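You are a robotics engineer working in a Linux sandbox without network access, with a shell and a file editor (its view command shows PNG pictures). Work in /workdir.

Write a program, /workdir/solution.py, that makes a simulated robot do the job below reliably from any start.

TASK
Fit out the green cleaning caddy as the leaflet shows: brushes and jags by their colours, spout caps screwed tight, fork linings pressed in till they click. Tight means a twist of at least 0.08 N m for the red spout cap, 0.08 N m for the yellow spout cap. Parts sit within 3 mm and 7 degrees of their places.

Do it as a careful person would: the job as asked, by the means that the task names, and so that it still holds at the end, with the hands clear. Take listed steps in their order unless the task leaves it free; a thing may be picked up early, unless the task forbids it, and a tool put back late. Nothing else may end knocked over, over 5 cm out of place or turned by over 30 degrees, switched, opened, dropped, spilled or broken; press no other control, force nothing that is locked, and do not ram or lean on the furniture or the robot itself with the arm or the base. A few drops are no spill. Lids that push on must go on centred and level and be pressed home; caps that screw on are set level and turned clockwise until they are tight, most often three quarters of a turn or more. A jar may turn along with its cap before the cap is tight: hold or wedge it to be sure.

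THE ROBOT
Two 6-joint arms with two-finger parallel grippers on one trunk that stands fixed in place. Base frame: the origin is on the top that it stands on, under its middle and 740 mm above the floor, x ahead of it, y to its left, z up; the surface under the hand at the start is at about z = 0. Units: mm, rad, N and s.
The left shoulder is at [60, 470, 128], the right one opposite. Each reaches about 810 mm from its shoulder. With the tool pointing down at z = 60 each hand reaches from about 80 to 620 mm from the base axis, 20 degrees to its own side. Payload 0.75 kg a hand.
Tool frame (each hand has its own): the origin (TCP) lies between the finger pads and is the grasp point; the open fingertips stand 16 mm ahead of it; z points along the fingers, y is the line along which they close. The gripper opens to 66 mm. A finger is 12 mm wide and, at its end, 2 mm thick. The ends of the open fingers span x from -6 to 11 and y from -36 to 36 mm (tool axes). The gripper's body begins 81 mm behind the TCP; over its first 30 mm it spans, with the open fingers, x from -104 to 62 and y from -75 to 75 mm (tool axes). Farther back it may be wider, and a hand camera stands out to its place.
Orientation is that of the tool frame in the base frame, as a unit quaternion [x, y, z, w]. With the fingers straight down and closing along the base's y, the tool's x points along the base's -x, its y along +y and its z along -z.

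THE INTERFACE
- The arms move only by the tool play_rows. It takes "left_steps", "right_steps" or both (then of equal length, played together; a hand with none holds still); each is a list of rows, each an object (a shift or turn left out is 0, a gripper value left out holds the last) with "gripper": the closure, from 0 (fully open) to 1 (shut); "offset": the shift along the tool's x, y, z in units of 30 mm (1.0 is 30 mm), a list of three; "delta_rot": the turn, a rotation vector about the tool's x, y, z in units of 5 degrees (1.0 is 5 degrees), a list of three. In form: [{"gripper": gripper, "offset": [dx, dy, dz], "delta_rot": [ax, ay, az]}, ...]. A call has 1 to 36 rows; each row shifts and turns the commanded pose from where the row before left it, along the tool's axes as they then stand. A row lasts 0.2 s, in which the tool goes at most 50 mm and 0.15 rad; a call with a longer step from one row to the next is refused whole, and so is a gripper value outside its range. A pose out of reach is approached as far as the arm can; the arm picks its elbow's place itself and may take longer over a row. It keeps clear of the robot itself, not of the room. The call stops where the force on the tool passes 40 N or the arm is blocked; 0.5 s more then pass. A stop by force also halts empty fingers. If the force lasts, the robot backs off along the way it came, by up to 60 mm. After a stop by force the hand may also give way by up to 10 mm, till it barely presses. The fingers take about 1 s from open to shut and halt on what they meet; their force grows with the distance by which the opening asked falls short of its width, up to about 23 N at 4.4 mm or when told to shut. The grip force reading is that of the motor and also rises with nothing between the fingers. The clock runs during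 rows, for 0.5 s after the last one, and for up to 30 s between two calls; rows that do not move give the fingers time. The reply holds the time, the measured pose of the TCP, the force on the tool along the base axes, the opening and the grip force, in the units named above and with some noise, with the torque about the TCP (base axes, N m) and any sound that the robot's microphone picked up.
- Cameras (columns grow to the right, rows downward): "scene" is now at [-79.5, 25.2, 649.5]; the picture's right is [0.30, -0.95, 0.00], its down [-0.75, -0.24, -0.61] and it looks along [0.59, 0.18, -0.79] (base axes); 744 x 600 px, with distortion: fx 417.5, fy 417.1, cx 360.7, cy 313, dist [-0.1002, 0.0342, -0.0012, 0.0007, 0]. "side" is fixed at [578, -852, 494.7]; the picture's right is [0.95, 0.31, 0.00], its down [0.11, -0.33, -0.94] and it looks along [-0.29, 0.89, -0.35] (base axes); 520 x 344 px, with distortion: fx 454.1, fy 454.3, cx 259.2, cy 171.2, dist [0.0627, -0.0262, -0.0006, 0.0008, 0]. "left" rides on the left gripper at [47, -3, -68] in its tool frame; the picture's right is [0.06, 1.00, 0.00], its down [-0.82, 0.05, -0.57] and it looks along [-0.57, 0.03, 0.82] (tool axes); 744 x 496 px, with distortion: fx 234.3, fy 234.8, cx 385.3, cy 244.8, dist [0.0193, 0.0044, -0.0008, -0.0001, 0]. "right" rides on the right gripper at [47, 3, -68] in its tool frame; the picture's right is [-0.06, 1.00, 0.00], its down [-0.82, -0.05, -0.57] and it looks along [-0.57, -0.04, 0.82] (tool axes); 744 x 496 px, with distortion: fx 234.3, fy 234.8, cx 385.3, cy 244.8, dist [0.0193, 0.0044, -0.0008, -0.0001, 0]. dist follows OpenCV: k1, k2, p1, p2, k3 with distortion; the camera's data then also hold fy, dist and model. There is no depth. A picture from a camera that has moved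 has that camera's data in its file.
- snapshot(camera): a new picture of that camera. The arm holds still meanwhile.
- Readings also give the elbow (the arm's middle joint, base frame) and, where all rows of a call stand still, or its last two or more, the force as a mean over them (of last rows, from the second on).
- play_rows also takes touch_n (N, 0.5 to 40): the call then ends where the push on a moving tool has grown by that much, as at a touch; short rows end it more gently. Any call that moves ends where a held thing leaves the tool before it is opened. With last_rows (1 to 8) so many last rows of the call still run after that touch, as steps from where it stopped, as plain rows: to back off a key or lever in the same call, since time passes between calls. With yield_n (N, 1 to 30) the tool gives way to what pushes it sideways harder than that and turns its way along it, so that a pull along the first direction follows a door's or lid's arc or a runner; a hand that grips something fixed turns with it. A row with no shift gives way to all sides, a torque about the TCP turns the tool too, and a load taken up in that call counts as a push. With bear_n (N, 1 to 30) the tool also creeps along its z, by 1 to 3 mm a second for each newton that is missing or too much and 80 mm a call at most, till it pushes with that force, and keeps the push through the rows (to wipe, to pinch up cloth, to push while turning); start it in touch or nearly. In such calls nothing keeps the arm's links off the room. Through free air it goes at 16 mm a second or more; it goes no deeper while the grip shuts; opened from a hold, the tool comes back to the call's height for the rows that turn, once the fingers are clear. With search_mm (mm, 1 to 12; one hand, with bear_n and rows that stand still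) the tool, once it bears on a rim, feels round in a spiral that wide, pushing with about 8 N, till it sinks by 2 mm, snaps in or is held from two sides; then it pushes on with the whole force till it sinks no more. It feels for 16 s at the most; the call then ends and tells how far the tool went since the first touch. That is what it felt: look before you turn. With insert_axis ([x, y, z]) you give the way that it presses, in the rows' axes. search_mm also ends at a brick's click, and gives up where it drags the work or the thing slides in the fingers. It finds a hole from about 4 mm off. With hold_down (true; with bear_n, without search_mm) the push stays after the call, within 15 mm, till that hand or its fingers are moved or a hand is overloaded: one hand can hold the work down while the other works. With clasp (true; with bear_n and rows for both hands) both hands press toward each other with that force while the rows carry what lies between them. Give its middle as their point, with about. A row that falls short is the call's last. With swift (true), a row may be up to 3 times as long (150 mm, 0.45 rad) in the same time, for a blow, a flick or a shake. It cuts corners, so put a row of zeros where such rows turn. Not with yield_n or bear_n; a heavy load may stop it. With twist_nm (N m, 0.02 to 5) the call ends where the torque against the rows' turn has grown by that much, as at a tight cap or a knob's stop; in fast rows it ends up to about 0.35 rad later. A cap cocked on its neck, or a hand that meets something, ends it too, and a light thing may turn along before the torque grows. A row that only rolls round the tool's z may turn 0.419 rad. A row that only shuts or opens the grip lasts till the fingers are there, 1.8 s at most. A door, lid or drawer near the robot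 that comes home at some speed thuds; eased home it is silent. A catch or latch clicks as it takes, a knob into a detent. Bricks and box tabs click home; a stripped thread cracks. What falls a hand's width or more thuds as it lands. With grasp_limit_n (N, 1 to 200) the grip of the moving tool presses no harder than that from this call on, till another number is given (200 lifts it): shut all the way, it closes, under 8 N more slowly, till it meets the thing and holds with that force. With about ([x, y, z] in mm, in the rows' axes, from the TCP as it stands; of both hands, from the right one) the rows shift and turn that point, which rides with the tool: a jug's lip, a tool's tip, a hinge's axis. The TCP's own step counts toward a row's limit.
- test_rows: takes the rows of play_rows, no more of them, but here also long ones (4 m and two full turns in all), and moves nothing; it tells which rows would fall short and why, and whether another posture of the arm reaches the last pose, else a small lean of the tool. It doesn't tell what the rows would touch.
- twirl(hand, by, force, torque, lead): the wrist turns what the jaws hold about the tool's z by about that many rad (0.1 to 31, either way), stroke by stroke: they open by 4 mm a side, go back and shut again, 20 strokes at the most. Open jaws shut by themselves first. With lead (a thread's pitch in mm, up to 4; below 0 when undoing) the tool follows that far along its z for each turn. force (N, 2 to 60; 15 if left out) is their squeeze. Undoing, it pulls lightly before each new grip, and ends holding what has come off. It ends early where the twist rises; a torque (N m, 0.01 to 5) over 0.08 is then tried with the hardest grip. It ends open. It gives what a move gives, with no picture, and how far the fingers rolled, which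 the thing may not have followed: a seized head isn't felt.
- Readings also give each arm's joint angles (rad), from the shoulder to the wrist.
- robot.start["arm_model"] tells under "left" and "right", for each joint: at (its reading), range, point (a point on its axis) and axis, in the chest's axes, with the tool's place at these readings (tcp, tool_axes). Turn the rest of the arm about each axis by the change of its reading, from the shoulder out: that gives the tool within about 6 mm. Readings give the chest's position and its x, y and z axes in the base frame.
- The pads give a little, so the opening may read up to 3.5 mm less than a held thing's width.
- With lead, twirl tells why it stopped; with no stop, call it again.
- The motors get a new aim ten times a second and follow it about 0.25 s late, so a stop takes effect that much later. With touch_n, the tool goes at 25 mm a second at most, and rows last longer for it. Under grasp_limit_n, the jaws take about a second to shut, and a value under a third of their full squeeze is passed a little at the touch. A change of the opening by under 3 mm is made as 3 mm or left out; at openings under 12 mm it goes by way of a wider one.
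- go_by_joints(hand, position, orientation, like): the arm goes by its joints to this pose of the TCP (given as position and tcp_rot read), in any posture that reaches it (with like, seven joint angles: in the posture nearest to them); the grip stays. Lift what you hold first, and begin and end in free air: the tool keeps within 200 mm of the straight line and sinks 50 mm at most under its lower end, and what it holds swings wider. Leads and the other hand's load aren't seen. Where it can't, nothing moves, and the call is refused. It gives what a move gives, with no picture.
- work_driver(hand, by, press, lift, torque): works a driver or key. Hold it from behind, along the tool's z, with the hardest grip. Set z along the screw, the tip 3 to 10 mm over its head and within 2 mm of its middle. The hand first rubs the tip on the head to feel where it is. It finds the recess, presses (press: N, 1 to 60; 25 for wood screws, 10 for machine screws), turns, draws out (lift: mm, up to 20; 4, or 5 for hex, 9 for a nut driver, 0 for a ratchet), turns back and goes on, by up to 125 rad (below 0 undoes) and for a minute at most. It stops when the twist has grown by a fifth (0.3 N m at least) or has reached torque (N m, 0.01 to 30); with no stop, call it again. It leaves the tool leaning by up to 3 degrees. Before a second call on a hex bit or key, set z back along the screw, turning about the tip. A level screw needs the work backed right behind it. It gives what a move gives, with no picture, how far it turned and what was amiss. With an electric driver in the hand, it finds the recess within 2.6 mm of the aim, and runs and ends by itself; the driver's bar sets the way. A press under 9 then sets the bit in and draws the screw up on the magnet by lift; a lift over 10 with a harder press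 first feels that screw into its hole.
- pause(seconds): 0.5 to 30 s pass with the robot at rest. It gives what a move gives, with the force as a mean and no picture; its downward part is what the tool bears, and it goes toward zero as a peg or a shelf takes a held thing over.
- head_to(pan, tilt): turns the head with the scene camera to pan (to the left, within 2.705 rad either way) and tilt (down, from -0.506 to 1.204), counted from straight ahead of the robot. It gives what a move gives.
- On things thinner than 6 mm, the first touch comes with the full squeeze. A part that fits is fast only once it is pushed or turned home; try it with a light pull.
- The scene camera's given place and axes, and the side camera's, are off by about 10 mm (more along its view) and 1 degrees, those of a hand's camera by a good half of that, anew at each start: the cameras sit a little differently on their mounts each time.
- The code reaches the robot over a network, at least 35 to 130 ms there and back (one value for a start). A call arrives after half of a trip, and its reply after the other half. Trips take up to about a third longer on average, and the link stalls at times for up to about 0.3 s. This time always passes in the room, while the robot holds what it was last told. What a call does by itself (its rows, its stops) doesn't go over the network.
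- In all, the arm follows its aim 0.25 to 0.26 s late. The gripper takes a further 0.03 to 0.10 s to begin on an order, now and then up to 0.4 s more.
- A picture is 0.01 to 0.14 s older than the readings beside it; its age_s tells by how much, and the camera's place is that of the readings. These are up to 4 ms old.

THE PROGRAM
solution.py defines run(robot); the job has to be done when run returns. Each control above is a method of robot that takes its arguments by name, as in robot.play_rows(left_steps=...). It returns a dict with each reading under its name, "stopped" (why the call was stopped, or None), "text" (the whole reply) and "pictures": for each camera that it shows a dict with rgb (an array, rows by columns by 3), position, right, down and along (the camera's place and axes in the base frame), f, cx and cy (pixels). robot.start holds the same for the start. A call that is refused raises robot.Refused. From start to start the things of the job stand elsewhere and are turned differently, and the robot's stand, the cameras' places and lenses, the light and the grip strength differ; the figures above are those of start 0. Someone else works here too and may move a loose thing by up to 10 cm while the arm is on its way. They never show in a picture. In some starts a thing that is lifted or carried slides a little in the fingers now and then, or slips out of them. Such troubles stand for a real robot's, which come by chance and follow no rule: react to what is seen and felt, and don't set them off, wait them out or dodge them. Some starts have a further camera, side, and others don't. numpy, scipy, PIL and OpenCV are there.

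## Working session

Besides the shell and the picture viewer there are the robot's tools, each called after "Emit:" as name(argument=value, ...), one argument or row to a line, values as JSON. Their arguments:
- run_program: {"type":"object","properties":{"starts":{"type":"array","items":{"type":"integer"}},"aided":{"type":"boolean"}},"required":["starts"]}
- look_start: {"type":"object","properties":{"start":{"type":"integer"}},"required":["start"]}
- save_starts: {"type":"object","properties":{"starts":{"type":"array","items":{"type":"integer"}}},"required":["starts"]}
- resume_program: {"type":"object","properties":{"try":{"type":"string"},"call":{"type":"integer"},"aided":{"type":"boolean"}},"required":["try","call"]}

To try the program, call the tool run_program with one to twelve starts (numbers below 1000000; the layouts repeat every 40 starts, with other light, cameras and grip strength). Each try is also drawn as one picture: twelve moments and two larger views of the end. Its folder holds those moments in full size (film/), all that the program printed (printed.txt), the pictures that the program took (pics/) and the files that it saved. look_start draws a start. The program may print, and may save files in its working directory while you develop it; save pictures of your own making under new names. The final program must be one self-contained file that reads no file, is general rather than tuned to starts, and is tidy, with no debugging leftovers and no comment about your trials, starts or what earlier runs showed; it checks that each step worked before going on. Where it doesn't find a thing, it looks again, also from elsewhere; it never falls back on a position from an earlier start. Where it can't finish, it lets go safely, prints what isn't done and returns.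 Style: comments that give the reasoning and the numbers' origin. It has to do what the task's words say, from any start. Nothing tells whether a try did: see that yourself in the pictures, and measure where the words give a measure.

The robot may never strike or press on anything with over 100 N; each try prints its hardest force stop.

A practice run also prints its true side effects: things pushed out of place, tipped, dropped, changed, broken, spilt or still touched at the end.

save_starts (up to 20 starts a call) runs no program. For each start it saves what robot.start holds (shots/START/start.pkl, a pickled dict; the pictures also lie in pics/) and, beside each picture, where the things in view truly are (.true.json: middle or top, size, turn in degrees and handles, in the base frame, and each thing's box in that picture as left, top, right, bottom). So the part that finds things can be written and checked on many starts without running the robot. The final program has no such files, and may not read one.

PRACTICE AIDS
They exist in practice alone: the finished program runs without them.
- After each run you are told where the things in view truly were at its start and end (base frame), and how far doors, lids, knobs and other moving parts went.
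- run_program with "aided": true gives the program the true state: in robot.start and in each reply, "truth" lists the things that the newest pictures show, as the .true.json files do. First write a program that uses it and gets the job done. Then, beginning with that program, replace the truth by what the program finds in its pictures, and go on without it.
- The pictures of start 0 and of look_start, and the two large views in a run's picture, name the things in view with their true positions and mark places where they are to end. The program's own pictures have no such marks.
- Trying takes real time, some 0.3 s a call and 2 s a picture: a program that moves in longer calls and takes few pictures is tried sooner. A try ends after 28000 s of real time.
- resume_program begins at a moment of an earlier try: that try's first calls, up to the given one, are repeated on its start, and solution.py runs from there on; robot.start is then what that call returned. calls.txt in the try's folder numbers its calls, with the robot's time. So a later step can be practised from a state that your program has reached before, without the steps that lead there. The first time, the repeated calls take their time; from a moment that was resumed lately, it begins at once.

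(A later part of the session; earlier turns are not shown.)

```bash
cd /workdir && cat src/50_arms.py
```

```text
# ======================================================================================
# One arm: its readings, its moves and its camera
# ======================================================================================


def pose_of(position, quaternion):
    T = shift(*position)
    T[:3, :3] = Rotation.from_quat(quaternion).as_matrix()
    return T


def eased(count):
    """Fractions of a move, row by row, that start and end gently."""
    speeds = np.minimum(np.minimum(np.arange(count), np.arange(count)[::-1]) + 1.0, 3)
    return np.cumsum(speeds) / speeds.sum()


class Arm:
    """Poses and joint angles handed to an Arm are true ones: it allows for the errors of its readings."""

    ROW_MM, ROW_RAD = 44.0, 0.13  # within a row's limits, with room for the lead
    MOST_ROWS = 36

    def __init__(self, robot, hand):
        self.robot, self.hand = robot, hand
        self.set_errors(np.zeros(14))
        self.bias = np.zeros(6)  # the lead that this arm has turned out to need beyond lead()
        self.held, self.grip, self.pinch = None, None, None  # the part in the fingers, its pose in the tool's frame, and how
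        self.adrift = True  # the motors' aim is not known exactly
        self.barred = []  # joint angles that the robot has refused to take
        self.read(robot.start)
        self.aim = forward(hand, self.q)
        self.told_mount = inv(self.aim) @ View(robot.start["pictures"][hand]).camera
        self.mount, self.mounted = self.told_mount, False

    def read(self, reply):
        """Takes the readings; the pose's digits sharpen the joint angles, which come in mrad."""
        self.reply = reply
        q = np.delete(reply[self.hand + "_joint angles"], 2) * JOINT_SIGNS[self.hand]
        told = pose_of(reply[self.hand + "_position"], reply[self.hand + "_tcp_rot"])
        weight = 0.0003 / np.array([0.08] * 3 + [0.0006] * 3)
        J = jacobian(self.hand, q) * weight[:, None]
        self.q = q + np.linalg.solve(J.T @ J + np.eye(6), J.T @ (difference(told, forward(self.hand, q)) * weight))
        self.width = reply[self.hand + "_grip_width"]
        self.force = np.array(reply[self.hand + "_contact_force"])

    def set_errors(self, errors):
        """The joints' zero errors, the shift and tilt of the arm's foot, and the shift of its hand."""
        foot = shift(*SHOULDER[self.hand])
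        self.offset, self.base, self.tip = errors[:6], foot @ step(np.r_[errors[6:11], 0]) @ inv(foot), shift(*errors[11:])
        self.trim = np.eye(4)  # what is left of the errors in the posture of the latest picture

    def forward(self, joints):
        return self.base @ forward(self.hand, joints) @ self.tip @ self.trim

    def inverse(self, tool):
        return inverse(self.hand, inv(self.base) @ tool @ inv(self.tip @ self.trim))

    @property
    def joints(self):
        return self.q + self.offset

    @property
    def tool(self):
        return self.forward(self.joints)

    def camera(self, q):
        return self.forward(q + self.offset) @ self.mount

    def call(self, control, **arguments):
        reply = getattr(self.robot, control)(**arguments)
        self.read(reply)
        if reply["stopped"] or "out of reach" in reply["text"]:
            self.aim, self.adrift = forward(self.hand, self.q), True  # a stop leaves the arm aiming about where it is
        return reply

    def rows(self, rows, **options):
        return self.call("play_rows", **{self.hand + "_steps": rows}, **options)

    def play(self, aims, still=0, **options):
        """Takes the motors' aim through these poses; returns the last reply."""
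        rows, passed, start = [], [], self.aim
        for aim in aims:
            v = unstep(inv(self.aim) @ aim)
            count = int(max(np.linalg.norm(v[:3]) / 49, np.linalg.norm(v[3:]) / 0.148)) + 1
            for k in range(count):
                row = unstep(inv(step(v * k / count)) @ step(v * (k + 1) / count))
                rows.append({"offset": (row[:3] / 30).tolist(), "delta_rot": (row[3:] / (5 * DEG)).tolist()})
            passed += [aim] * count
            self.aim = aim
        passed += [self.aim] * still
        rows += [{} for _ in range(still)]
        for first in range(0, len(rows), self.MOST_ROWS):
            batch = rows[first:first + self.MOST_ROWS]
            # A row that falls short would put all later rows off course, so longer moves are tested first.
            verdict = self.robot.test_rows(**{self.hand + "_steps": batch})["text"] if len(batch) > 4 else ""
            if "fall short" in verdict:
                note("SHORT", verdict)  # DEV
                self.barred.append(inverse(self.hand, passed[first + int(re.search(r"row (\d+)", verdict).group(1)) - 1]) + self.offset)
                self.aim, self.adrift = passed[first - 1] if first else start, True
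                raise Setback("the arm can't go that way")
            reply = self.rows(batch, **options)
            if reply["stopped"]:
                break
        return reply

    def follow(self, path, learn=0.4, **options):
        """Moves through true joint angles, one set a row, and takes a share of its miss into the bias."""
        aims, last, heading = [], self.joints, np.zeros(6)
        for q in path:
            heading = np.clip(heading + (q - last) / 0.002, -1, 1)
            aims.append(forward(self.hand, q - self.offset + lead(q, heading) + self.bias))
            last = q
        reply = self.play(aims, **options)
        if not reply["stopped"]:
            self.bias = np.clip(self.bias + learn * np.clip(last - self.joints, -0.012, 0.012), -0.03, 0.03)
        return reply

    def paced(self, path, row_mm):
        """Joint angles row by row along a finely given path."""
        tools = forward(self.hand, path)
        turned = np.einsum("nij,nij->n", tools[1:, :3, :3], tools[:-1, :3, :3])
        cost = np.maximum(np.linalg.norm(np.diff(tools[:, :3, 3], axis=0), axis=1) / row_mm,
                          np.arccos(np.clip((turned - 1) / 2, -1, 1)) / (self.ROW_RAD * min(1, row_mm / 15)))
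        run = np.r_[0, np.cumsum(cost + 1e-9)]
        count = int(np.ceil(run[-1] + min(2, run[-1])))
        return np.array([np.interp(eased(count) * run[-1], run, joint) for joint in path.T]).T

    def line(self, target, row_mm=20.0, **options):
        """Moves the tool straight to a pose."""
        here = self.tool
        way = difference(target, here)
        path = self.inverse(np.array([nudged(here, way * s) for s in np.linspace(0, 1, 25)]))
        if np.isnan(path).any():
            raise Setback("a pose is out of reach")
        return self.follow(self.paced(path, row_mm), **options)

    def travel(self, stops):
        """Moves through sets of joint angles, easing off at each."""
        legs = [self.paced(np.linspace(a, b, 30), self.ROW_MM) for a, b in zip(stops, stops[1:])]
        return self.follow(np.vstack(legs))

    def settle(self, target, within=1.0, point=(0, 0, 0), tries=4):
        """Repeats a short move until a point of the tool has come that close to where it belongs."""
        for _ in range(tries):
            if np.linalg.norm(apply(self.tool, point) - apply(target, point)) < within:
                return
            self.follow([self.inverse(target)], still=1)

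    def approach(self, target, touch_n):
        """Moves straight to a pose among other things, gently, with a pause to correct the aim."""
        way = difference(target, self.tool)
        reply = self.line(nudged(target, -way * min(1, 8 / np.linalg.norm(way[:3]))), 5, touch_n=touch_n)
        return reply if reply["stopped"] else self.line(target, 3, touch_n=touch_n)

    def creep(self, target):
        """A small step whose whole miss is made up for in the next one, if that goes the same way."""
        q = self.inverse(target)
        self.follow([(self.joints + q) / 2, q], learn=0.8)

    def press(self, force, **options):
        """Bears straight down, whichever way the tool leans."""
        reply = self.rows([{}] * 6, bear_n=force, insert_axis=(-self.tool[2, :3]).tolist(), **options)
        self.adrift = True
        return reply

    def relax(self):
        """Has the motors hold the arm just where it is, pushing on nothing."""
        self.anchor()

    def anchor(self):
        """Tells the arm its aim outright. Rows only add to the aim, so it drifts after stops."""
        self.aim, self.adrift = forward(self.hand, self.q + lead(self.q, 0) + self.bias), False
        self.call("go_by_joints", hand=self.hand, position=self.aim[:3, 3].tolist(),
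                  orientation=Rotation.from_matrix(self.aim[:3, :3]).as_quat().tolist(),
                  like=np.insert(self.q * JOINT_SIGNS[self.hand], 2, 0).tolist())

    def open_to(self, width, **options):
        return self.rows([{"gripper": float(np.clip(1 - width / FULL_OPENING, 0, 1))}], **options)

    def look(self):
        """A picture from the hand's camera, placed where that camera truly is."""
        view = View(self.robot.snapshot(camera=self.hand)["pictures"][self.hand])
        q = inverse(self.hand, view.camera @ inv(self.told_mount))
        if np.abs(q - self.q).max() < 0.05:
            self.q = q  # the picture's pose is newer and finer than the last readings
        self.trim = np.eye(4)
        view.arm, view.q, view.camera = self, self.q, self.camera(self.q)
        view.blockers = [(fingers(round(self.width)), inv(self.mount))]
        return view

    def calibrate_mount(self, view):
        """Finds how the camera sits on the hand from the outline of the open fingers."""
        solid = finger_lines(FULL_OPENING)
        view.camera, view.blockers = self.told_mount, []
        outline = Outline(view, solid, np.eye(4), limit=80)
        brightness = np.log(cv2.GaussianBlur(view.rgb.astype(np.float32).mean(2), (0, 0), 1.5) + 10)
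        points, best = apply(inv(view.camera), outline.points), np.zeros(3)
        for pitch, count in (((2, 2, 3), 8), ((0.7, 0.7, 1), 3)):
            grid = best + np.array(list(itertools.product(range(-count, count + 1), repeat=3))) * pitch
            uv = view.pixels(points - grid[:, None])
            inner, outer = (view.sample(uv + side * outline.across, brightness) for side in (4, -4))
            best = grid[np.clip(inner - outer, -0.7, 0.7).mean(1).argmin()]  # dark inside, light outside
        view.camera = camera = view.camera @ shift(*best)
        fit = Fit([view], solid, lambda x: camera @ step(x) @ inv(camera), [3] * 3 + [0.01] * 3, reaches=(8, 6, 4, 3))
        note("mount", "%.2f" % fit.support, unstep(inv(self.told_mount) @ inv(fit.pose) @ camera))  # DEV
        if fit.support > 0.55:
            self.mount, self.mounted = inv(fit.pose) @ camera, True
        view.camera, view.blockers = self.tool @ self.mount, [(fingers(round(self.width)), inv(self.mount))]
```

```bash
cd /workdir && cat src/20_kinematics.py src/30_pictures.py src/40_hand.py
```

```text
# ======================================================================================
# The arms' kinematics. Joint angles are those of the right arm; the left one reads its
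# waist and its two rolls with the opposite sign. Lengths are those of robot.start["arm_model"].
# ======================================================================================

HANDS = ("left", "right")
SHOULDER = {"left": np.array([60.0, 470.0, 128.0]), "right": np.array([60.0, -470.0, 128.0])}
JOINT_SIGNS = {"left": np.array([-1, 1, 1, -1, 1, -1]), "right": np.ones(6)}
# Toward the middle, a waist is held back at 1.34 rad, where the arm would meet the trunk.
JOINT_RANGE = {hand: np.array([waist, (-1.815, 1.222), (0.035, 3.107), (-3.054, 3.054), (-1.833, 2.199), (-3.054, 3.054)])
               for hand, waist in (("left", (-1.34, 2.0)), ("right", (-2.0, 1.34)))}
UPPER_ARM, FOREARM, HAND = np.array([59.55, 0.0, 300.0]), 300.0, 199.8
DOWN = rot_y(np.pi)  # the tool's orientation with the fingers straight down


def spins(axis, angles):
    """Rotation matrices about a coordinate axis (1 for y, 2 for z) for an array of angles."""
    R = np.zeros(np.shape(angles) + (3, 3))
    i, j = (axis + 1) % 3, (axis + 2) % 3
    R[..., axis, axis] = 1
    R[..., i, i] = R[..., j, j] = np.cos(angles)
    R[..., j, i] = np.sin(angles)
    R[..., i, j] = -R[..., j, i]
    return R


def chain(hand, q):
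    """Elbow, wrist and the tool's pose for joint angles q (any number of them at once)."""
    q = np.moveaxis(np.asarray(q, float), -1, 0)
    R = spins(2, q[0]) @ spins(1, q[1])
    elbow = SHOULDER[hand] + R @ UPPER_ARM
    R = R @ spins(1, q[2])
    wrist = elbow + FOREARM * R[..., 2]
    tool = np.zeros(q.shape[1:] + (4, 4))
    tool[..., :3, :3] = R @ spins(2, q[3]) @ spins(1, q[4]) @ spins(2, q[5])
    tool[..., :3, 3] = wrist + HAND * tool[..., :3, 2]
    tool[..., 3, 3] = 1
    return elbow, wrist, tool


def forward(hand, q):
    return chain(hand, q)[2]


def inverse(hand, tool):
    """Joint angles for tool poses, elbow up and wrist bent as at the start; NaN out of reach."""
    wrist = tool[..., :3, 3] - HAND * tool[..., :3, 2] - SHOULDER[hand]
    out, up = np.hypot(wrist[..., 0], wrist[..., 1]), wrist[..., 2]
    upper, kink = np.linalg.norm(UPPER_ARM), np.arctan2(UPPER_ARM[0], UPPER_ARM[2])
    with np.errstate(invalid="ignore"):
        bend = np.arccos((out ** 2 + up ** 2 - upper ** 2 - FOREARM ** 2) / (2 * upper * FOREARM))
    waist = np.arctan2(wrist[..., 1], wrist[..., 0])
    shoulder = np.arctan2(out, up) - np.arctan2(FOREARM * np.sin(bend), upper + FOREARM * np.cos(bend)) - kink
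    M = np.swapaxes(spins(2, waist) @ spins(1, shoulder + bend + kink), -1, -2) @ tool[..., :3, :3]
    return np.stack([waist, shoulder, bend + kink, np.arctan2(M[..., 1, 2], M[..., 0, 2]),
                     np.arccos(np.clip(M[..., 2, 2], -1, 1)), np.arctan2(M[..., 2, 1], -M[..., 2, 0])], -1)


def in_range(hand, q, margin):
    with np.errstate(invalid="ignore"):
        return ((q > JOINT_RANGE[hand][:, 0] + margin) & (q < JOINT_RANGE[hand][:, 1] - margin)).all(-1)


def jacobian(hand, q):
    """Shift and turn of the tool per rad of each joint."""
    tools = forward(hand, q + np.vstack([np.zeros(6), np.eye(6) * 1e-5]))
    return np.array([difference(T, tools[0]) for T in tools[1:]]).T / 1e-5


def lead(q, heading):
    """How far the motors' aim must lie ahead for the joints to come to rest at q.

    The shoulder and elbow sag with the lever of the weight beyond them, and every joint stops
    short by its friction when it comes from one side (heading, -1 to 1). The numbers are fitted
    to the readings after free moves; what is left scatters by 2 to 3 mrad.
    """
    elbow, wrist, tool = chain("left", np.r_[0.0, q[1:]])
    weight = 0.25 * elbow[0] + 0.5 * wrist[0] + 0.25 * tool[0, 3]
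    on_shoulder, on_elbow = (weight - SHOULDER["left"][0]) / 1000, (weight - elbow[0]) / 1000
    sag = np.array([0, 35 * on_shoulder, 25 * on_elbow, 0, 0, 0])
    friction = np.array([2.5, 2 + 28 * abs(on_shoulder), 7, 2.7, 3.3, 2.5])
    return (friction * heading - sag) / 1000
# ======================================================================================
# Pictures, and fitting a solid's edges to them
# ======================================================================================

# Each surface's colour against that of the mat: log(red / green), log(green / blue) and
# log(brightness), as the mean and the scatter measured under many lights. "pale" is the mat,
# white plastic, paper and steel alike.
PALETTE = {
    "pale": ((0, 0, -0.1), (0.04, 0.05, 0.5)), "wood": ((0.16, 0.22, -0.2), (0.03, 0.05, 0.3)),
    "green": ((-0.24, 0.09, -0.65), (0.07, 0.05, 0.35)), "black": ((0.04, 0, -1.25), (0.07, 0.08, 0.25)),
    "red": ((0.78, 0.04, -0.5), (0.16, 0.1, 0.35)), "yellow": ((0.14, 0.85, -0.15), (0.06, 0.25, 0.35)),
    "blue": ((-0.28, -0.52, -0.4), (0.15, 0.16, 0.35)), "orange": ((0.57, 0.34, -0.6), (0.07, 0.07, 0.3)),
    "brown": ((0.39, 0.26, -0.7), (0.08, 0.1, 0.3)), "brass": ((0.19, 0.56, -0.45), (0.05, 0.15, 0.3)),
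    "copper": ((0.31, 0.2, -0.7), (0.06, 0.08, 0.3)), "walnut": ((0.25, 0.22, -0.8), (0.04, 0.06, 0.2)),
}
COLOURS = list(PALETTE)


def in_sight(eye, points, obstacles, margin):
    """Which points can be seen from the eye past some (solid, pose) pairs."""
    shown, rays = np.ones(len(points), bool), unit(points - eye)
    for solid, pose in obstacles:
        to_centre = apply(pose, solid.centre) - eye
        close = shown & (to_centre @ to_centre - (rays @ to_centre) ** 2 < (solid.radius + abs(margin)) ** 2)
        if close.any():
            back = inv(pose)
            shown[close] = ~solid.hides(apply(back, eye), apply(back, points[close]), margin)
    return shown


@functools.lru_cache(maxsize=4)
def undistortion(size, f, fy, cx, cy, *dist):
    """Where each pixel of the ideal picture lies in the real one, and which ones lie well inside it."""
    lens, ideal = (np.array([[f, 0, cx], [0, vertical, cy], [0, 0, 1]]) for vertical in (fy, f))
    xs, ys = cv2.initUndistortRectifyMap(lens, np.array(dist), None, ideal, size, cv2.CV_32FC1)
    return xs, ys, (np.minimum(xs, ys) > 3) & (xs < size[0] - 4) & (ys < size[1] - 4)


@functools.lru_cache(maxsize=4)
def edge_distance(view):
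    """For each of 8 directions, every pixel's distance to the nearest edge running that way."""
    smooth = cv2.GaussianBlur(view.rgb.astype(np.float32), (0, 0), 0.8)
    dx, dy = (cv2.Sobel(smooth, cv2.CV_32F, *d, scale=0.25) for d in ((1, 0), (0, 1)))
    ones = np.ones((1, 3))
    xx, yy, xy, light = (cv2.transform(image, ones) for image in (dx * dx, dy * dy, dx * dy, smooth))
    normal = 0.5 * np.arctan2(2 * xy, xx - yy)
    contrast = 1000 * np.sqrt(xx + yy) / (light / 3 + 40)
    thin = cv2.Canny(*((contrast * f(normal)).astype(np.int16) for f in (np.cos, np.sin)), 50, 80, L2gradient=True)
    on_edge = np.nonzero((thin > 0) & view.valid)
    maps = np.ones((8,) + thin.shape, np.uint8)
    for rounded in (np.floor, np.ceil):
        maps[(rounded(normal[on_edge] * 8 / np.pi).astype(int) % 8, *on_edge)] = 0
    return np.array([cv2.convertScaleAbs(cv2.distanceTransform(m, cv2.DIST_L2, 3), alpha=8) for m in maps])  # in 1/8 px


class View:
    """An undistorted picture with its camera's pose (x right, y down, z along the view)."""

    def __init__(self, picture):
        rgb = np.asarray(picture["rgb"])[..., :3]
        self.f, self.centre = float(picture["f"]), np.array([picture["cx"], picture["cy"]], float)
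        self.size = rgb.shape[1::-1]
        xs, ys, self.valid = undistortion(self.size, self.f, picture.get("fy", self.f), *self.centre, *picture.get("dist", np.zeros(5)))
        self.rgb = cv2.remap(rgb, xs, ys, cv2.INTER_CUBIC, borderMode=cv2.BORDER_REPLICATE)
        axes = np.array([picture["right"], picture["down"], picture["along"]], float).T
        self.camera = shift(*picture["position"])
        self.camera[:3, :3] = Rotation.from_matrix(axes).as_matrix()
        self.blockers = []  # (solid, pose in the camera's frame) of what rides with the camera

    @property
    def eye(self):
        return self.camera[:3, 3]

    def pixels(self, local):
        """Pixels of points given in the camera's frame."""
        return self.centre + self.f * local[..., :2] / np.maximum(local[..., 2:], 1.0)

    def project(self, points):
        return self.pixels(apply(inv(self.camera), points))

    def rays(self, uv):
        uv = np.asarray(uv, float)
        local = np.concatenate([(uv - self.centre) / self.f, np.ones(uv.shape[:-1] + (1,))], -1)
        return unit(local @ self.camera[:3, :3].T)

    def on_level(self, uv, z):
        """Where the rays through these pixels meet the level z."""
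        rays = self.rays(uv)
        return self.eye + rays * (z - self.camera[2, 3]) / np.minimum(rays[..., 2:], -1e-3)

    def shows(self, points, others=(), margin=1.0):
        """Which points lie in the picture with nothing known in front of them."""
        local = apply(inv(self.camera), points)
        u, v = self.indices(self.pixels(local))
        shown = (local[:, 2] > 15) & self.valid[v, u]
        blockers = [(solid, self.camera @ pose) for solid, pose in self.blockers] + list(others)
        shown[shown] = in_sight(self.eye, points[shown], blockers, margin)
        return shown

    def sample(self, uv, image=None):
        """The picture's values at a two-dimensional array of pixels."""
        uv = uv.astype(np.float32)
        return cv2.remap(self.rgb if image is None else image, uv[..., 0], uv[..., 1], cv2.INTER_LINEAR,
                         borderMode=cv2.BORDER_REPLICATE).astype(np.float32)

    def balance(self, white):
        """Given the mat's colour in this picture, rates how well each pixel suits each colour."""
        levels = np.arange(4, 256, 8.0)
        ratios = np.stack(np.meshgrid(levels, levels, levels, indexing="ij"), -1).reshape(-1, 3) / white
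        logs = np.log(np.c_[ratios, ratios.mean(1)] + 0.12)  # the 0.12 tames the grain of dark pixels
        features = np.c_[logs[:, 0] - logs[:, 1], logs[:, 1] - logs[:, 2], logs[:, 3]]
        likely = np.array([(1 + (((features - mean) / scatter) ** 2).sum(1) / 8) ** -5.5 / np.prod(scatter)
                           for mean, scatter in PALETTE.values()])
        self.suits = np.sqrt(likely / likely.max(0)).astype(np.float16)
        self.codes = ((cv2.GaussianBlur(self.rgb, (0, 0), 0.7) >> 3) @ (1024, 32, 1)).astype(np.uint16)

    def in_colour(self, uv, colours):
        """How well the pixels at samples (the last axis) suit the samples' colours, from 0 to 1."""
        u, v = self.indices(uv)
        return self.suits[colours, self.codes[v, u]].astype(np.float32)

    def mask(self, colour):
        """The pixels that clearly have this colour."""
        return (self.suits[COLOURS.index(colour)] > 0.7).view(np.uint8)[self.codes]

    def indices(self, uv):
        return (np.clip(uv[..., k] + 0.5, 0, self.size[k] - 1).astype(int) for k in (0, 1))

    def on_edges(self, uv, across, blur):
        """How well samples (the last axis) lie on edges of their own direction, from 0 to 1."""
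        index = np.round(np.arctan2(across[:, 1], across[:, 0]) * 8 / np.pi).astype(int) % 8
        u, v = self.indices(uv)
        return np.exp(-0.5 * (np.arange(256) / 8 / blur) ** 2).astype(np.float32)[edge_distance(self)[index, v, u]]


def in_the_way(views, centre, radius, obstacles):
    """Those of some (solid, pose) pairs that may hide a part of this ball in one of the views."""
    points = np.vstack([np.linspace(centre, view.eye, 25) for view in views])
    return [(solid, pose) for solid, pose in obstacles if solid.distance(apply(inv(pose), points)).min() < radius + 8]


class Outline:
    """The edge samples of a solid that a view should show, and the edges found across them."""

    def __init__(self, view, solid, pose, others=(), limit=400):
        self.view = view
        shown = solid.seen_from(apply(inv(pose), view.eye))
        shown = shown[view.shows(apply(pose, solid.edges.points[shown]), others)]
        ends = [view.project(apply(pose, solid.edges.points[shown] + s * solid.edges.spans[shown])) for s in (-0.5, 0.5)]
        # Samples are thinned to an even pitch in the picture, 3 px at the closest.
        run = np.cumsum(np.minimum(np.linalg.norm(ends[1] - ends[0], axis=1), 8.0))
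        pitch = max(3.0, run[-1] / limit) if len(run) else 1.0
        keep = np.diff(np.floor(run / pitch), prepend=0) > 0
        self.points = solid.edges.points[shown[keep]]
        self.uv = (ends[0] + ends[1])[keep] / 2
        self.along = unit((ends[1] - ends[0])[keep])
        self.across = self.along[:, ::-1] * (1, -1)
        outward = unit(solid.edges.face1 + solid.edges.face2)[shown[keep]]
        self.swelling = ((view.project(apply(pose, self.points + outward)) - self.uv) * self.across).sum(1)  # px per mm

    def scan(self, reach):
        """Contrast across each sample, pixel by pixel out to reach, relative to the brightness."""
        self.offsets = np.arange(-reach, reach + 1.0)
        line = self.uv[:, None] + self.across[:, None] * np.arange(-reach - 1, reach + 2.0)[:, None]
        colours = np.mean([self.view.sample(line + s * self.along[:, None]) for s in (-1.5, -0.5, 0.5, 1.5)], 0)
        self.slope = np.linalg.norm(colours[:, 2:] - colours[:, :-2], axis=2)
        self.contrast = self.slope / (colours[:, 1:-1].mean(2) + 40)

    def peaks(self):
        """The edges along each scan: their offsets to a fraction of a pixel, and their weights."""
        left, middle, right = self.slope[:, :-2], self.slope[:, 1:-1], self.slope[:, 2:]
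        is_peak = (middle > left) & (middle >= right)
        fraction = (right - left) / np.maximum(2 * (2 * middle - left - right), 1e-6)
        return self.offsets[1:-1] + np.where(is_peak, fraction, 0), is_peak * edge_weight(self.contrast[:, 1:-1])

    def best_shift(self, reach):
        """The shift in the picture that puts most samples on an edge."""
        self.scan(int(reach * 1.42) + 1)
        grid = np.array(list(itertools.product(range(-reach, reach + 1), repeat=2)))
        columns = np.round(grid @ self.across.T - self.offsets[0]).astype(int)
        support = edge_weight(self.contrast)[np.arange(len(self.uv)), columns].mean(1)
        return grid[np.argmax(support * (1 - 0.1 * (grid ** 2).sum(1) / reach ** 2))]

    def misses(self, pose):
        """How far each sample lies across its scan when the solid has this pose."""
        return ((self.view.project(apply(pose, self.points)) - self.uv) * self.across).sum(1)


class Patches:
    """Points of a solid's surface that a view should show, with their colours and weights."""

    def __init__(self, view, solid, pose, others=(), stride=1, slip=0):
        points, normals, colours = (values[::stride] for values in solid.skin)
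        eye = apply(inv(pose), view.eye)
        facing = (unit(eye - points) * normals).sum(1)
        shown = np.flatnonzero(facing > 0.2)
        shown = shown[~solid.hides(eye, points[shown], -0.3)]
        clear = view.shows(apply(pose, points[shown]), others)
        self.share = clear.mean() if len(clear) else 0.0  # of what it turns toward the camera
        shown = shown[clear]
        self.uv, self.colours = view.project(apply(pose, points[shown])) + slip, colours[shown]
        # A small patch of its own colour, a collar or a stripe, says more than its area.
        self.weights = facing[shown] / np.sqrt(np.bincount(self.colours, facing[shown])[self.colours])
        self.weights /= max(self.weights.sum(), 1e-9)
        self.suits = view.in_colour(self.uv, self.colours)
        self.support = self.suits @ self.weights


def edge_weight(contrast):
    """Grain reaches a contrast of about 0.04; from 0.3 on an edge is beyond doubt."""
    return np.sqrt(np.clip((contrast - 0.04) / 0.26, 0, 1))


class Fit:
    """The pose place(x) of a solid that best explains the edges in some views.

    `spread` is the expected size of each parameter, and `search` is how many pixels the first
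    guess may be off. The first view counts as exact; each other one may be off by a pixel or two,
    the less the more alike the arm's postures were.
    The solid may also look a little stouter or slimmer than it is drawn here.
    """

    EDGE_NOISE = 0.5  # px; more than the scatter of one sample, since neighbours err together
    SIZE_SLACK = 0.2  # mm

    def __init__(self, views, solid, place, spread, others=(), search=0, reaches=(6, 4, 3), limit=400):
        self.place, self.free = place, len(spread)
        slacks = [min(2, 0.5 + 4 * np.abs(view.q - views[0].q).max()) if view.arm is views[0].arm else 2 for view in views[1:]]
        self.spread = np.r_[spread, self.SIZE_SLACK, np.repeat(slacks, 2)]
        self.x = np.zeros(len(self.spread))
        self.information = np.zeros((len(self.x), len(self.x)))
        for reach in ([0] if search else []) + list(reaches):
            outlines = [Outline(view, solid, self.pose, others, limit) for view in views]
            self.outlines = {k: outline for k, outline in enumerate(outlines) if len(outline.uv) >= 6}
            if not self.outlines:
                self.support, self.count = 0.0, 0
                break
            if reach == 0:
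                wanted = np.concatenate([o.across @ o.best_shift(search) for o in self.outlines.values()])
                self._solve(wanted[:, None], np.ones((len(wanted), 1)), [np.inf] * 2, 0.05)
                continue
            for outline in self.outlines.values():
                outline.scan(reach + 1)
            offsets, weights = map(np.vstack, zip(*(outline.peaks() for outline in self.outlines.values())))
            self._solve(offsets, weights, np.geomspace(reach * 0.7, max(0.6, reach * 0.2), 4), 1.0)

    @property
    def pose(self):
        return self.place(self.x[:self.free])

    @property
    def covariance(self):
        return np.linalg.inv(self.information + np.diag(self.spread ** -2.0))[:self.free, :self.free]

    @property
    def slips(self):
        return np.r_[0, 0, self.x[self.free + 1:]].reshape(-1, 2)

    def _misses(self, x):
        pose, swell, slips = self.place(x[:self.free]), x[self.free], np.r_[0, 0, x[self.free + 1:]].reshape(-1, 2)
        return np.concatenate([outline.misses(pose) + outline.swelling * swell + outline.across @ slips[k]
                               for k, outline in self.outlines.items()])

    def _solve(self, offsets, weights, scales, trust):
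        """Gauss-Newton steps; each sample follows the likeliest edge within a shrinking scale."""
        now = self._misses(self.x)
        slopes = np.array([(self._misses(self.x + d) - now) / d.sum() for d in np.diag(self.spread * 0.01)]).T
        rows, prior = np.arange(len(now)), np.diag(self.spread ** -2.0)
        for scale in scales:
            likely = weights * np.exp(-0.5 * ((offsets - now[:, None]) / scale) ** 2)
            choice = likely.argmax(1)
            weight = likely[rows, choice] * trust / self.EDGE_NOISE ** 2
            self.information = slopes.T @ (slopes * weight[:, None])
            pull = slopes.T @ (weight * (offsets[rows, choice] - now)) - prior @ self.x
            change = np.linalg.solve(self.information + prior, pull)
            self.x, now = self.x + change, now + slopes @ change
        self.hits = (weights * (np.abs(offsets - now[:, None]) < 1.0)).max(1)
        self.support, self.count = self.hits.mean(), len(now)


def fit_freely(views, solid, pose, spread, others=(), about=(0, 0, 0), **options):
    """Fits shifts along and turns about the base axes; the turns go round the solid's point `about`."""
    pivot, back = pose @ shift(*about), inv(shift(*about))
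    return Fit(views, solid, lambda x: nudged(pivot, x) @ back, spread, others, **options)
# ======================================================================================
# The gripper's shape, measured in the hand cameras' pictures (tool frame)
# ======================================================================================

FULL_OPENING = 66.0


class Setback(Exception):
    """A step did not come off; the job looks again and has another go at it."""


def finger_lines(width):
    """Stretches of the fingers' outline as their own camera sees it, y counted out from the pad."""
    stretches = [((14.56, 15.5, -15), (8.38, 1.8, 16), -0.45, 0.93), ((8.04, 0, 16.08), (-1.56, 0, 16.19), 0.15, 0.85),
                 ((-1.56, 0, 16.19), (-21.69, 5.56, -40), 0.05, 1.1), ((-8.89, 19.85, -30), (-0.15, 9.75, -5), -0.2, 0.2),
                 ((3.11, 1.87, -5), (10.19, 6.34, -43.7), 0.65, 0.93)]
    marks = []
    for side in (1, -1):
        for a, b, *ends in stretches:
            points = np.add(a, np.outer(ends[::side], np.subtract(b, a))) + (0, width / 2, 0)
            marks.append(Mark(points * (1, side, 1), (0.57, 0, -0.82)))
    return Solid([box((0, 1), (0, 1), (-300, -299))], marks, spacing=1.0)


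@functools.lru_cache(maxsize=None)
def fingers(width):
    """Both fingers, a little generous, for what they hide in a picture."""
    blade = [(9, 0, 17), (-2, 0, 17), (9, 2.5, 17), (-2, 2.5, 17), (22, 25, -45), (26, 5, -45), (-24, 5, -45), (-22, 25, -45)]
    root = list(itertools.product((-26, 30), (5, 32), (-40, -66)))
    return Solid([Piece(np.add(corners, (0, width / 2, 0)) * (1, side, 1))
                  for corners in (blade, root) for side in (1, -1)], spacing=50)


@functools.lru_cache(maxsize=None)
def gripper(width):
    """The whole hand up to the wrist. Its body is given 3 mm more than it has, its fingers none."""
    blade = [(8.5, 0, 16), (-2, 0, 16), (8.5, 2.3, 16), (-2, 2.3, 16), (23, 27, -45), (29, 6, -45), (-24, 6, -45), (-21, 27, -45)]
    root = list(itertools.product((-24, 29), (6, 28), (-45, -70)))
    jaws = [Piece(np.add(corners, (0, width / 2, 0)) * (1, side, 1)) for corners in (blade, root) for side in (1, -1)]
    rail, motor = box((-24, 28), (-78, 78), (-67, -103)), box((-60, 25), (-23, 23), (-82, -165))
    cameras = [box((25, 66), (-10, 10), (-66, -95)), box((-115, -57), (-28, 28), (-89, -141))]
    return Solid(jaws + [rail, motor, box((-40, 40), (-40, 40), (-150, -240))] + cameras)
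```

```bash
cd /workdir && cat src/55_survey.py src/60_world.py
```

```text
# ======================================================================================
# The arms' zero errors and the caddy's place, from the hand cameras' views of the caddy
# ======================================================================================

def locate_roughly(view, solid, pose, span, pitch, blur):
    """The pose near the given one, as if the camera were turned by up to span, that best fits."""
    outline = Outline(view, solid, pose, limit=150)
    if len(outline.uv) < 30:
        return pose
    points = apply(inv(view.camera) @ pose, outline.points).astype(np.float32)
    grid = np.array(list(itertools.product(np.arange(-span, span + 1e-6, pitch), repeat=3)))
    turned = points @ Rotation.from_rotvec(grid).as_matrix().astype(np.float32).transpose(0, 2, 1)
    best = grid[view.on_edges(view.pixels(turned), outline.across, blur).mean(1).argmax()]
    return view.camera @ turn(best) @ inv(view.camera) @ pose


def find_caddy(picture):
    """The caddy's pose from the head's camera, to a centimetre or two; None if it doesn't show."""
    view = View(picture)
    pixels = view.rgb[::4, ::4].reshape(-1, 3).astype(float)
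    view.balance(np.median(pixels[pixels.sum(1) > np.median(pixels.sum(1))], axis=0))  # walls and mat are pale
    green = cv2.morphologyEx(view.mask("green"), cv2.MORPH_OPEN, np.ones((5, 5), np.uint8))
    _, labels, stats, _ = cv2.connectedComponentsWithStats(green)
    if len(stats) < 2:
        return None
    rows, columns = np.nonzero(labels == 1 + stats[1:, cv2.CC_STAT_AREA].argmax())
    centre, size, angle = cv2.minAreaRect(view.on_level(np.c_[columns, rows], DECK)[:, :2].astype(np.float32))
    yaw = angle * DEG + (size[0] > size[1]) * np.pi / 2
    guesses = [shift(*centre) @ rot_z(yaw + half) @ shift(0, along) for half in (0, np.pi) for along in (-25, 0, 25)]
    fits = [fit_freely([view], CADDY, locate_roughly(view, CADDY, guess, 3.6 * DEG, 0.6 * DEG, 2.5), [10] * 3 + [0.02] * 3)
            for guess in guesses]
    best = max(fits, key=lambda fit: fit.support)
    if best.support < 0.65:
        return None
    return shift(*best.pose[:2, 3]) @ rot_z(np.arctan2(best.pose[1, 0], best.pose[0, 0]))


class Survey:
    """Nearly all of the gap between readings and truth is constant errors in the joints and the arm's foot.

    Every view of the caddy tells where the camera was, relative to the caddy, so a handful of
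    views in different postures gives those errors; about 0.8 mm and 0.3 degrees remain.
    """

    ARM_SPREAD = np.r_[np.array([1.2, 0.8, 0.8, 3.5, 2.0, 3.0]) * DEG, 8, 5, 3, 0.3 * DEG, 0.4 * DEG, 0.8, 0.8, 0.8]
    SPREAD = np.r_[ARM_SPREAD, ARM_SPREAD, 15, 15, 2 * DEG]
    REMAINDER = np.array([0.6] * 3 + [0.25 * DEG] * 3)

    def __init__(self, arms, caddy):
        self.arms, self.first_guess, self.caddy, self.sightings = arms, caddy, caddy, []
        self.x = np.zeros(len(self.SPREAD))

    def count(self, arm):
        return sum(seen_by is arm for seen_by, *_ in self.sightings)

    def sight(self, view, others=()):
        """Fits the caddy in a hand camera's view and, if it is seen well, improves the estimate."""
        rough, best = self.count(view.arm) < 2, None
        axes = np.vstack([np.eye(3), -np.eye(3)])
        for nudge in np.vstack([np.zeros(3), 8 * axes, 22 * axes] if rough else [np.zeros(3), 4 * axes]):
            guess = locate_roughly(view, CADDY, shift(*nudge) @ self.caddy, *((9 * DEG, DEG, 4) if rough else (2 * DEG, 0.4 * DEG, 2)))
            fit = fit_freely([view], CADDY, guess, [8] * 3 + [0.04] * 3, others, reaches=(10, 8, 6, 4, 3) if rough else (6, 4, 3))
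            best = fit if best is None or fit.support > best.support else best
            if best.support > 0.75 or best.count < 100:
                break
        if best.support > 0.65 and best.count > 200:
            to_caddy = np.eye(6)  # a turn about the tool moves the caddy's middle as well
            to_caddy[:3, 3:] = np.cross(np.eye(3), best.pose[:3, 3] - view.arm.forward(view.q)[:3, 3]).T
            noise = 4 * best.covariance + to_caddy @ np.diag(self.REMAINDER ** 2) @ to_caddy.T
            self.sightings.append((view.arm, view.q, inv(view.camera) @ best.pose, np.linalg.inv(np.linalg.cholesky(noise))))
            self.solve()
        return best

    def trim(self, view, others):
        """Where enough of the caddy shows, takes out what error is left in this very posture."""
        arm = view.arm
        fit = fit_freely([view], CADDY, self.caddy, [1.2] * 3 + [0.4 * DEG] * 3, others, apply(inv(self.caddy), arm.tool[:3, 3]), reaches=(7, 5, 4, 3))
        note("  trim %.2f %d" % (fit.support, fit.count), fit.x[:3], np.degrees(fit.x[3:6]), "%.2f" % fit.x[6])  # DEV
        if fit.support > 0.6 and fit.count > 80:
            arm.trim = inv(arm.tool) @ self.caddy @ inv(fit.pose) @ arm.tool
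            view.camera = arm.camera(view.q)

    def adopt(self, x):
        self.caddy = nudged(self.first_guess, np.r_[x[-3:-1], 0, 0, 0, x[-1]])
        for arm, errors in zip(self.arms.values(), x[:-3].reshape(2, -1)):
            arm.set_errors(errors)

    def misfits(self, x):
        self.adopt(x)
        arms, q, seen, weights = zip(*self.sightings)
        cameras = {arm: arm.camera(np.array(q)) for arm in self.arms.values()}
        caddies = np.array([cameras[arm][k] for k, arm in enumerate(arms)]) @ seen
        errors = np.c_[caddies[:, :3, 3] - self.caddy[:3, 3], Rotation.from_matrix(caddies[:, :3, :3] @ self.caddy[:3, :3].T).as_rotvec()]
        return np.einsum("nij,nj->ni", weights, errors).ravel()

    def solve(self):
        for round_ in range(4):
            misfit = self.misfits(self.x)
            slopes = np.array([(self.misfits(self.x + d) - misfit) / d.sum() for d in np.diag(self.SPREAD * 1e-3)]).T
            # A view that disagrees with the others has locked on to wrong edges and counts less.
            weight = np.repeat(1 / (1 + (round_ > 0) * (misfit.reshape(-1, 6) ** 2).sum(1) / 20), 6)
            self.x = self.x - np.linalg.solve(slopes.T @ (slopes * weight[:, None]) + np.diag(self.SPREAD ** -2.0),
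                                              slopes.T @ (weight * misfit) + self.x / self.SPREAD ** 2)
        self.adopt(self.x)
# ======================================================================================
# What is known of the bench, and finding parts in pictures
# ======================================================================================

class Part:
    def __init__(self, kind):
        self.kind = kind
        self.pose = None  # None while it is lost or in a hand
        self.views = []  # the latest pictures that show it at this pose
        self.lean = LEVEL
        self.place = None  # where it has been fitted
        self.last_seen = np.array([300.0, 0.0, MAT])
        self.shunned = []  # tool poses from which it has been tried in vain

    @property
    def middle(self):
        return apply(self.pose, self.kind.solid.centre)


FOUND, SURE = 0.58, 0.7  # true matches score from 0.65 to 0.95, false ones mostly under 0.5
LEVEL, LOOSE, FREE = 0.012, 0.04, 0.25  # how far a part may lean (rad): on a level, in a socket, over an edge
Match = collections.namedtuple("Match", "score pose lean views")
NO_MATCH = Match(0.0, None, LEVEL, [])


def best_of(matches):
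    return max(matches, key=lambda match: match.score, default=NO_MATCH)


class World:
    def __init__(self, survey, places):
        self.survey, self.places = survey, places
        self.parts = [Part(place.kind) for place in places]
        self.surveyed = False

    @property
    def caddy(self):
        return self.survey.caddy

    def lost(self):
        held = [arm.held for arm in self.survey.arms.values()]
        return [part for part in self.parts if part.pose is None and part not in held]

    def ground(self):
        return [(solid, self.caddy) for solid in (TABLE, MAT_SHAPE)]

    def things(self, without=()):
        """What stands on the ground."""
        parts = [(part.kind.solid, part.pose) for part in self.parts if part.pose is not None and part not in without]
        return [(solid, self.caddy) for solid in [CADDY] + HOLDERS] + parts

    def room(self):
        return [(solid, self.caddy) for solid in LEAFLETS + [OTHER_KIT, WALLS]] + [(solid, np.eye(4)) for solid in ROBOT_PARTS]

    def obstacles(self, without=()):
        return self.ground() + self.things(without) + self.room()

    def hazards(self, without=()):
        """The obstacles and, until the parts have been found, all the space that they might fill."""
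        return self.obstacles(without) + ([] if self.surveyed else [(UNSEEN, self.caddy)])

    def level(self, xy):
        """The height of the ground, a fixture or a fitted part; minus infinity off the table."""
        levels = np.full(len(xy), -np.inf)
        for solid, pose in self.ground() + self.things([part for part in self.parts if not part.place]):
            if np.linalg.norm(xy - apply(pose, solid.centre)[:2], axis=1).min() < solid.radius:
                levels = np.max([levels] + [piece.top(xy, pose) for piece in solid.pieces], axis=0)
        return levels

    def prepare(self, view):
        """Takes the light's colour from the bare mat and table, and readies the view for colours."""
        grid = np.mgrid[-300:420:14, -420:420:14].reshape(2, -1).T
        on_mat = MAT_SHAPE.distance(np.c_[grid, np.full(len(grid), MAT)]) < 0.1
        points = apply(self.caddy, np.c_[grid, np.where(on_mat, MAT, 0) + 0.5])
        shown = view.shows(points, self.obstacles(), 0)
        colours = view.sample(view.project(points[shown])[None])[0] if shown.any() else view.rgb.reshape(-1, 3)
        if shown.any():
            colours = colours / np.where(on_mat[shown, None], 1, (0.97, 0.81, 0.62))  # the table's wood against the mat
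        brightness = colours.mean(1, keepdims=True) + 1
        view.balance(np.median(colours / brightness, axis=0) * np.median(brightness))
        return view

    # ---- rating and fitting a pose

    def best_views(self, part, centre, views, count=3):
        """The views that show most of a place, from close by and from different sides."""
        probes = centre + np.vstack([np.zeros(3), np.eye(3), -np.eye(3)[:2]]) * 0.5 * part.kind.solid.radius
        others, chosen = self.obstacles([part]), []
        worth = np.array([view.shows(probes, others, 0).mean() ** 2 / np.linalg.norm(view.eye - centre) for view in views])
        while len(chosen) < count and worth.max(initial=0) > 1 / 1200:
            chosen.append(views[worth.argmax()])
            worth *= [min(1, angle_between(view.eye - centre, chosen[-1].eye - centre) / (35 * DEG)) for view in views]
        return chosen

    def rate(self, part, views, pose, lean, reaches=(6, 4, 3), limit=150):
        """Fits a pose of the part to some views, and rates it from 0 to 1 by edges and colours."""
        kind, solid = part.kind, part.kind.solid
        others = in_the_way(views, apply(pose, solid.centre), solid.radius + 10, self.obstacles([part]))
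        spread = (6, 6, 6 if lean == FREE else 1.5, lean, lean, 0.2)
        fit = fit_freely(views, solid, pose, spread, others, solid.centre, reaches=reaches, limit=limit)
        patches = [Patches(view, solid, fit.pose, others, 2, slip) for view, slip in zip(views, fit.slips)]
        colour = sum(p.support * p.share for p in patches) / max(sum(p.share for p in patches), 0.3)
        keyed = np.concatenate([p.suits[p.colours == COLOURS.index(kind.key)] for p in patches])
        doubt = max(0, 0.4 - keyed.mean()) if len(keyed) else 0.1  # brushes, for one, differ by their collars alone
        doubt += max(0, 0.4 - max(p.share for p in patches))
        return Match((fit.support + colour) / 2 - 0.6 * doubt - 0.1 * lean, fit.pose, lean, views)

    def plausible(self, part, match):
        """The match, marked down if it has the part floating or sunk into something."""
        points = apply(match.pose, part.kind.solid.skin[0][::3])
        gaps = np.min([solid.distance(apply(inv(pose), points)) for solid, pose in self.obstacles([part])], axis=0)
        loose = np.array([solid.distance(apply(inv(pose), points)) for solid, pose in self.things([part]) + self.room()]).min(0)
        upside_down = match.pose[2, 2] < -0.7  # rare, and from afar a block looks the same both ways
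        return match._replace(score=match.score - 0.02 * max(0, abs(gaps.min()) - 5) - 2 * np.mean(loose < -1.5) - 0.03 * upside_down)

    def resting_poses(self, kind, xy):
        """The ways that a part may lie at a place: on the level there, or tipped over an edge nearby."""
        rim = ring(0.8 * kind.solid.radius, 0, sides=12)
        levels = np.maximum(0, self.level(np.r_[[xy], xy + rim[:, :2]]))
        downhill = (levels.mean() - levels[1:]) @ rim
        for orientation in (orientation for rest in kind.rests for orientation in kind.yawed(rest)):
            yield kind.laid(orientation, xy, levels[0]), LEVEL
            if 3 < np.ptp(levels) < 20 and np.linalg.norm(downhill) > 1:
                tipped = turn(np.cross(EZ, unit(downhill)) * min(0.33, np.ptp(levels) / kind.solid.radius)) @ orientation
                yield kind.laid(tipped, xy, levels.min()), FREE

    def guesses(self, part, views, xy, span):
        """For each way that the part may lie, where round xy it best matches the pictures."""
        solid, level = part.kind.solid, max(0, self.level(np.array([xy]))[0])
        others = in_the_way(views, (*xy, level), 2 * solid.radius, self.things([part]) + self.room())
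        mm_per_px = np.linalg.norm(views[0].eye - (*xy, level)) / views[0].f
        blur = max(1.5, 0.05 * solid.radius / mm_per_px)  # half a step of yaw moves an edge about that far
        steps = np.arange(-span, span + 1e-6, blur * mm_per_px)
        offsets = np.array([(x, y, 0) for x in steps for y in steps])
        for pose, lean in self.resting_poses(part.kind, xy):
            middle, scores, shares = apply(pose, solid.centre), 0, 0
            for view in views:
                outline, patches = Outline(view, solid, pose, others, 50), Patches(view, solid, pose, others, 5)
                if patches.share > 0.15 and len(outline.uv) >= 6:
                    moves = (view.project(middle + offsets) - view.project(middle))[:, None]
                    scores += patches.share * (view.on_edges(outline.uv + moves, outline.across, blur).mean(1) +
                                               view.in_colour(patches.uv + moves, patches.colours) @ patches.weights) / 2
                    shares += patches.share
            if shares:
                yield scores.max() / max(shares, 0.4), shift(*offsets[scores.argmax()]) @ pose, lean, blur

    def locate(self, part, views, xy, span):
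        """The best match for the part round xy, however it lies."""
        guesses = sorted(self.guesses(part, views[:2], xy, span), key=lambda guess: -guess[0])[:5]
        if not guesses or guesses[0][0] < 0.35:
            return NO_MATCH
        reaches = np.geomspace(max(6, 2.5 * guesses[0][3]), 3, 4).round().astype(int)
        matches = [self.rate(part, views, pose, lean, reaches, 80) for _, pose, lean, _ in guesses]
        best = best_of(matches)
        starts = [best.pose]
        if 0.45 < best.score < SURE:
            middle = shift(*apply(best.pose, part.kind.solid.centre))
            starts += [middle @ turn(sign * 0.25 * axis) @ inv(middle) @ best.pose for axis in (EX, EY) for sign in (1, -1)]
        matches += [self.rate(part, views, pose, FREE, reaches + 1, 80) for pose in starts]
        return best_of(self.plausible(part, match) for match in matches)

    # ---- finding parts

    def proposals(self, part, view):
        """Places where the picture shows about as much of the part's key colour as it should, with weights."""
        kind, expected = part.kind, part.kind.key_area
        _, _, stats, centres = cv2.connectedComponentsWithStats(cv2.medianBlur(view.mask(kind.key), 3) & view.valid)
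        rays = view.rays(centres[1:])
        falls = np.minimum(rays[:, 2], -0.01)
        areas = stats[1:, cv2.CC_STAT_AREA] * ((view.eye[2] - 25) / falls / view.f) ** 2 * (rays @ view.camera[:3, 2]) ** 3
        fitting = (falls < -0.3) & (areas > 0.12 * expected) & (areas < 4 * expected)
        for height in kind.key_heights if fitting.any() else ():
            levels = np.arange(110, -1, -2)
            points = view.eye + rays[fitting, None] * ((levels + height - view.eye[2]) / falls[fitting, None])[..., None]
            landed = levels <= self.level(points[..., :2].reshape(-1, 2)).reshape(-1, len(levels)) + 1
            points = points[np.arange(len(points)), landed.argmax(1)]
            distances = np.linalg.norm(points - view.eye, axis=1)
            good = landed.any(1) & (distances < 520) & view.shows(points, self.obstacles([part]), 0)
            weights = 200 / np.maximum(distances, 200) / (1 + np.log(areas[fitting] / expected) ** 2)
            # With a known thing behind it, the colour most likely belongs to that.
            behind = view.on_level(centres[1:][fitting], MAT + 2)
            weights[~in_sight(view.eye, behind, self.things([part]) + self.room(), 2)] *= 0.05
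            yield from zip(points[good, :2], weights[good])

    def search(self, part, views):
        """The best match for a part in the holders' free sockets or where its colour shows."""
        kind, best = part.kind, NO_MATCH
        for foot in kind.sockets:
            pose = self.caddy @ shift(*foot)
            chosen = self.best_views(part, apply(pose, kind.solid.centre) + 0.5 * kind.sunk * EZ, views)
            if chosen and not any(other.pose is not None and apart(other.pose, pose)[0] < 15 for other in self.parts):
                best = best_of([best, self.rate(part, chosen, pose, LOOSE, (8, 6, 4, 3))])
        if best.score > FOUND:
            return best
        span = 6 + 0.6 * kind.solid.radius
        found = [(*xy, weight) for view in views for xy, weight in self.proposals(part, view)]
        found = np.array(found).reshape(-1, 3)
        for _ in range(5):
            if best.score > SURE or not len(found):
                break
            close = np.linalg.norm(found[:, None, :2] - found[:, :2], axis=2) < span
            group = close[(close @ found[:, 2]).argmax()]
            xy, weight, found = np.average(found[group, :2], 0, found[group, 2]), found[group, 2].sum(), found[~group]
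            chosen = self.best_views(part, np.r_[xy, max(0, self.level(xy[None])[0]) + 0.5 * kind.solid.radius], views)
            match = self.locate(part, chosen, xy, span) if chosen else NO_MATCH
            note("    try", kind.name, xy, "w%.1f n%d %.2f" % (weight, len(chosen), match.score), show(part, match))  # DEV
            best = best_of([best, match])
        return best

    def detect(self, views, parts):
        """Looks for those of these parts that are lost: the plainest first, since they hide and mimic others."""
        for part in 2 * sorted(parts, key=lambda part: (not part.kind.sockets, -part.kind.key_area)):
            if part.pose is None:
                match = self.search(part, views)
                note("  detect", part.kind.name, "%.2f" % match.score, show(part, match))  # DEV
                if match.score > FOUND:
                    _, part.pose, part.lean, part.views = match

    # ---- keeping track of parts

    def confirm(self, part, view):
        """Sharpens the part's pose by a new picture, or marks it lost if it isn't there."""
        match = self.rate(part, [view], part.pose, part.lean, (10, 6, 4, 3))
        if match.score < SURE:
            match = best_of([match, self.locate(part, [view], part.middle[:2], 6 + 0.6 * part.kind.solid.radius)])
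        note("  confirm", part.kind.name, "%.2f" % match.score, show(part, match))  # DEV
        if match.score < FOUND - 0.08:
            part.last_seen, part.pose, part.views = part.middle, None, []
            return False
        earlier = part.views[:2] if np.linalg.norm(apply(match.pose, part.kind.solid.centre) - part.middle) < 10 else []
        if earlier:
            together = best_of(self.rate(part, [view] + earlier, match.pose, lean, (6, 4, 3), 200) for lean in {match.lean, FREE})
            note("  together", len(together.views), "%.2f" % together.score, show(part, together))  # DEV
            match = together if together.score > min(SURE, match.score - 0.1) else match
        _, part.pose, part.lean, part.views = match
        return True

    def review(self, view, without=()):
        """Looks afresh for any loose part close by whose colours are gone from its place."""
        for part in self.parts:
            if part.pose is not None and not part.place and part not in without and np.linalg.norm(part.middle - view.eye) < 280:
                patches = Patches(view, part.kind.solid, part.pose, self.obstacles([part]), 2)
                keyed = patches.suits[patches.colours == COLOURS.index(part.kind.key)]
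                if patches.share > 0.7 and len(keyed) > 3 and keyed.mean() < 0.3 and not self.confirm(part, view):
                    self.detect([view], [part])

    def refit_grip(self, view):
        """Finds how the held part sits in the fingers: as it was taken or, if that fits worse, slid or swung."""
        arm = view.arm
        solid, tool, pad = arm.held.kind.solid, arm.tool, shift(*arm.pinch.pad)

        def attempt(start, spread):
            fit = Fit([view], solid, lambda x: tool @ pad @ step(x) @ step(start) @ inv(pad) @ arm.grip, spread,
                      self.things(), reaches=(12, 8, 5, 3) if spread[0] > 1 else (5, 4, 3), limit=200)
            return Match((fit.support + Patches(view, solid, fit.pose, self.things()).support) / 2, fit.pose, FREE, [view])

        # The pads fix the part's y and its turns about x and z.
        match = attempt(np.zeros(6), (0.6, 0.4, 0.6, 0.012, 0.015, 0.015))
        down = -tool[2, :3] * (1, 0, 1)
        starts = [np.zeros(6)] if match.score > 0.75 else [np.r_[slide * down, 0, swung, 0] for slide in (0, 6, 12) for swung in (0, -0.25, 0.25)]
        slid = best_of(attempt(start, (3, 0.5, 5, 0.03, 0.15, 0.04)) for start in starts)
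        note("  grip %.2f %.2f" % (match.score, slid.score), *(grip_text(arm, inv(tool) @ m.pose) for m in (match, slid)))  # DEV
        arm.grip = inv(tool) @ (slid if slid.score > max(match.score + 0.04, 0.5) else match).pose
        view.blockers.append((solid, inv(arm.mount) @ arm.grip))

    def refit_seated(self, part, view):
        """Sharpens the pose of a fitted part, which has no more than its play to move in."""
        others = in_the_way([view], part.middle, part.kind.solid.radius, self.obstacles([part]))
        fit = fit_freely([view], part.kind.solid, part.pose, (0.7, 0.7, 0.5, 0.008, 0.008, 0.015), others, reaches=(5, 4, 3))
        note("  host %.2f %d" % (fit.support, fit.count), fit.x[:3], np.degrees(fit.x[3:6]))  # DEV
        if fit.support > 0.5:
            part.pose = fit.pose
```

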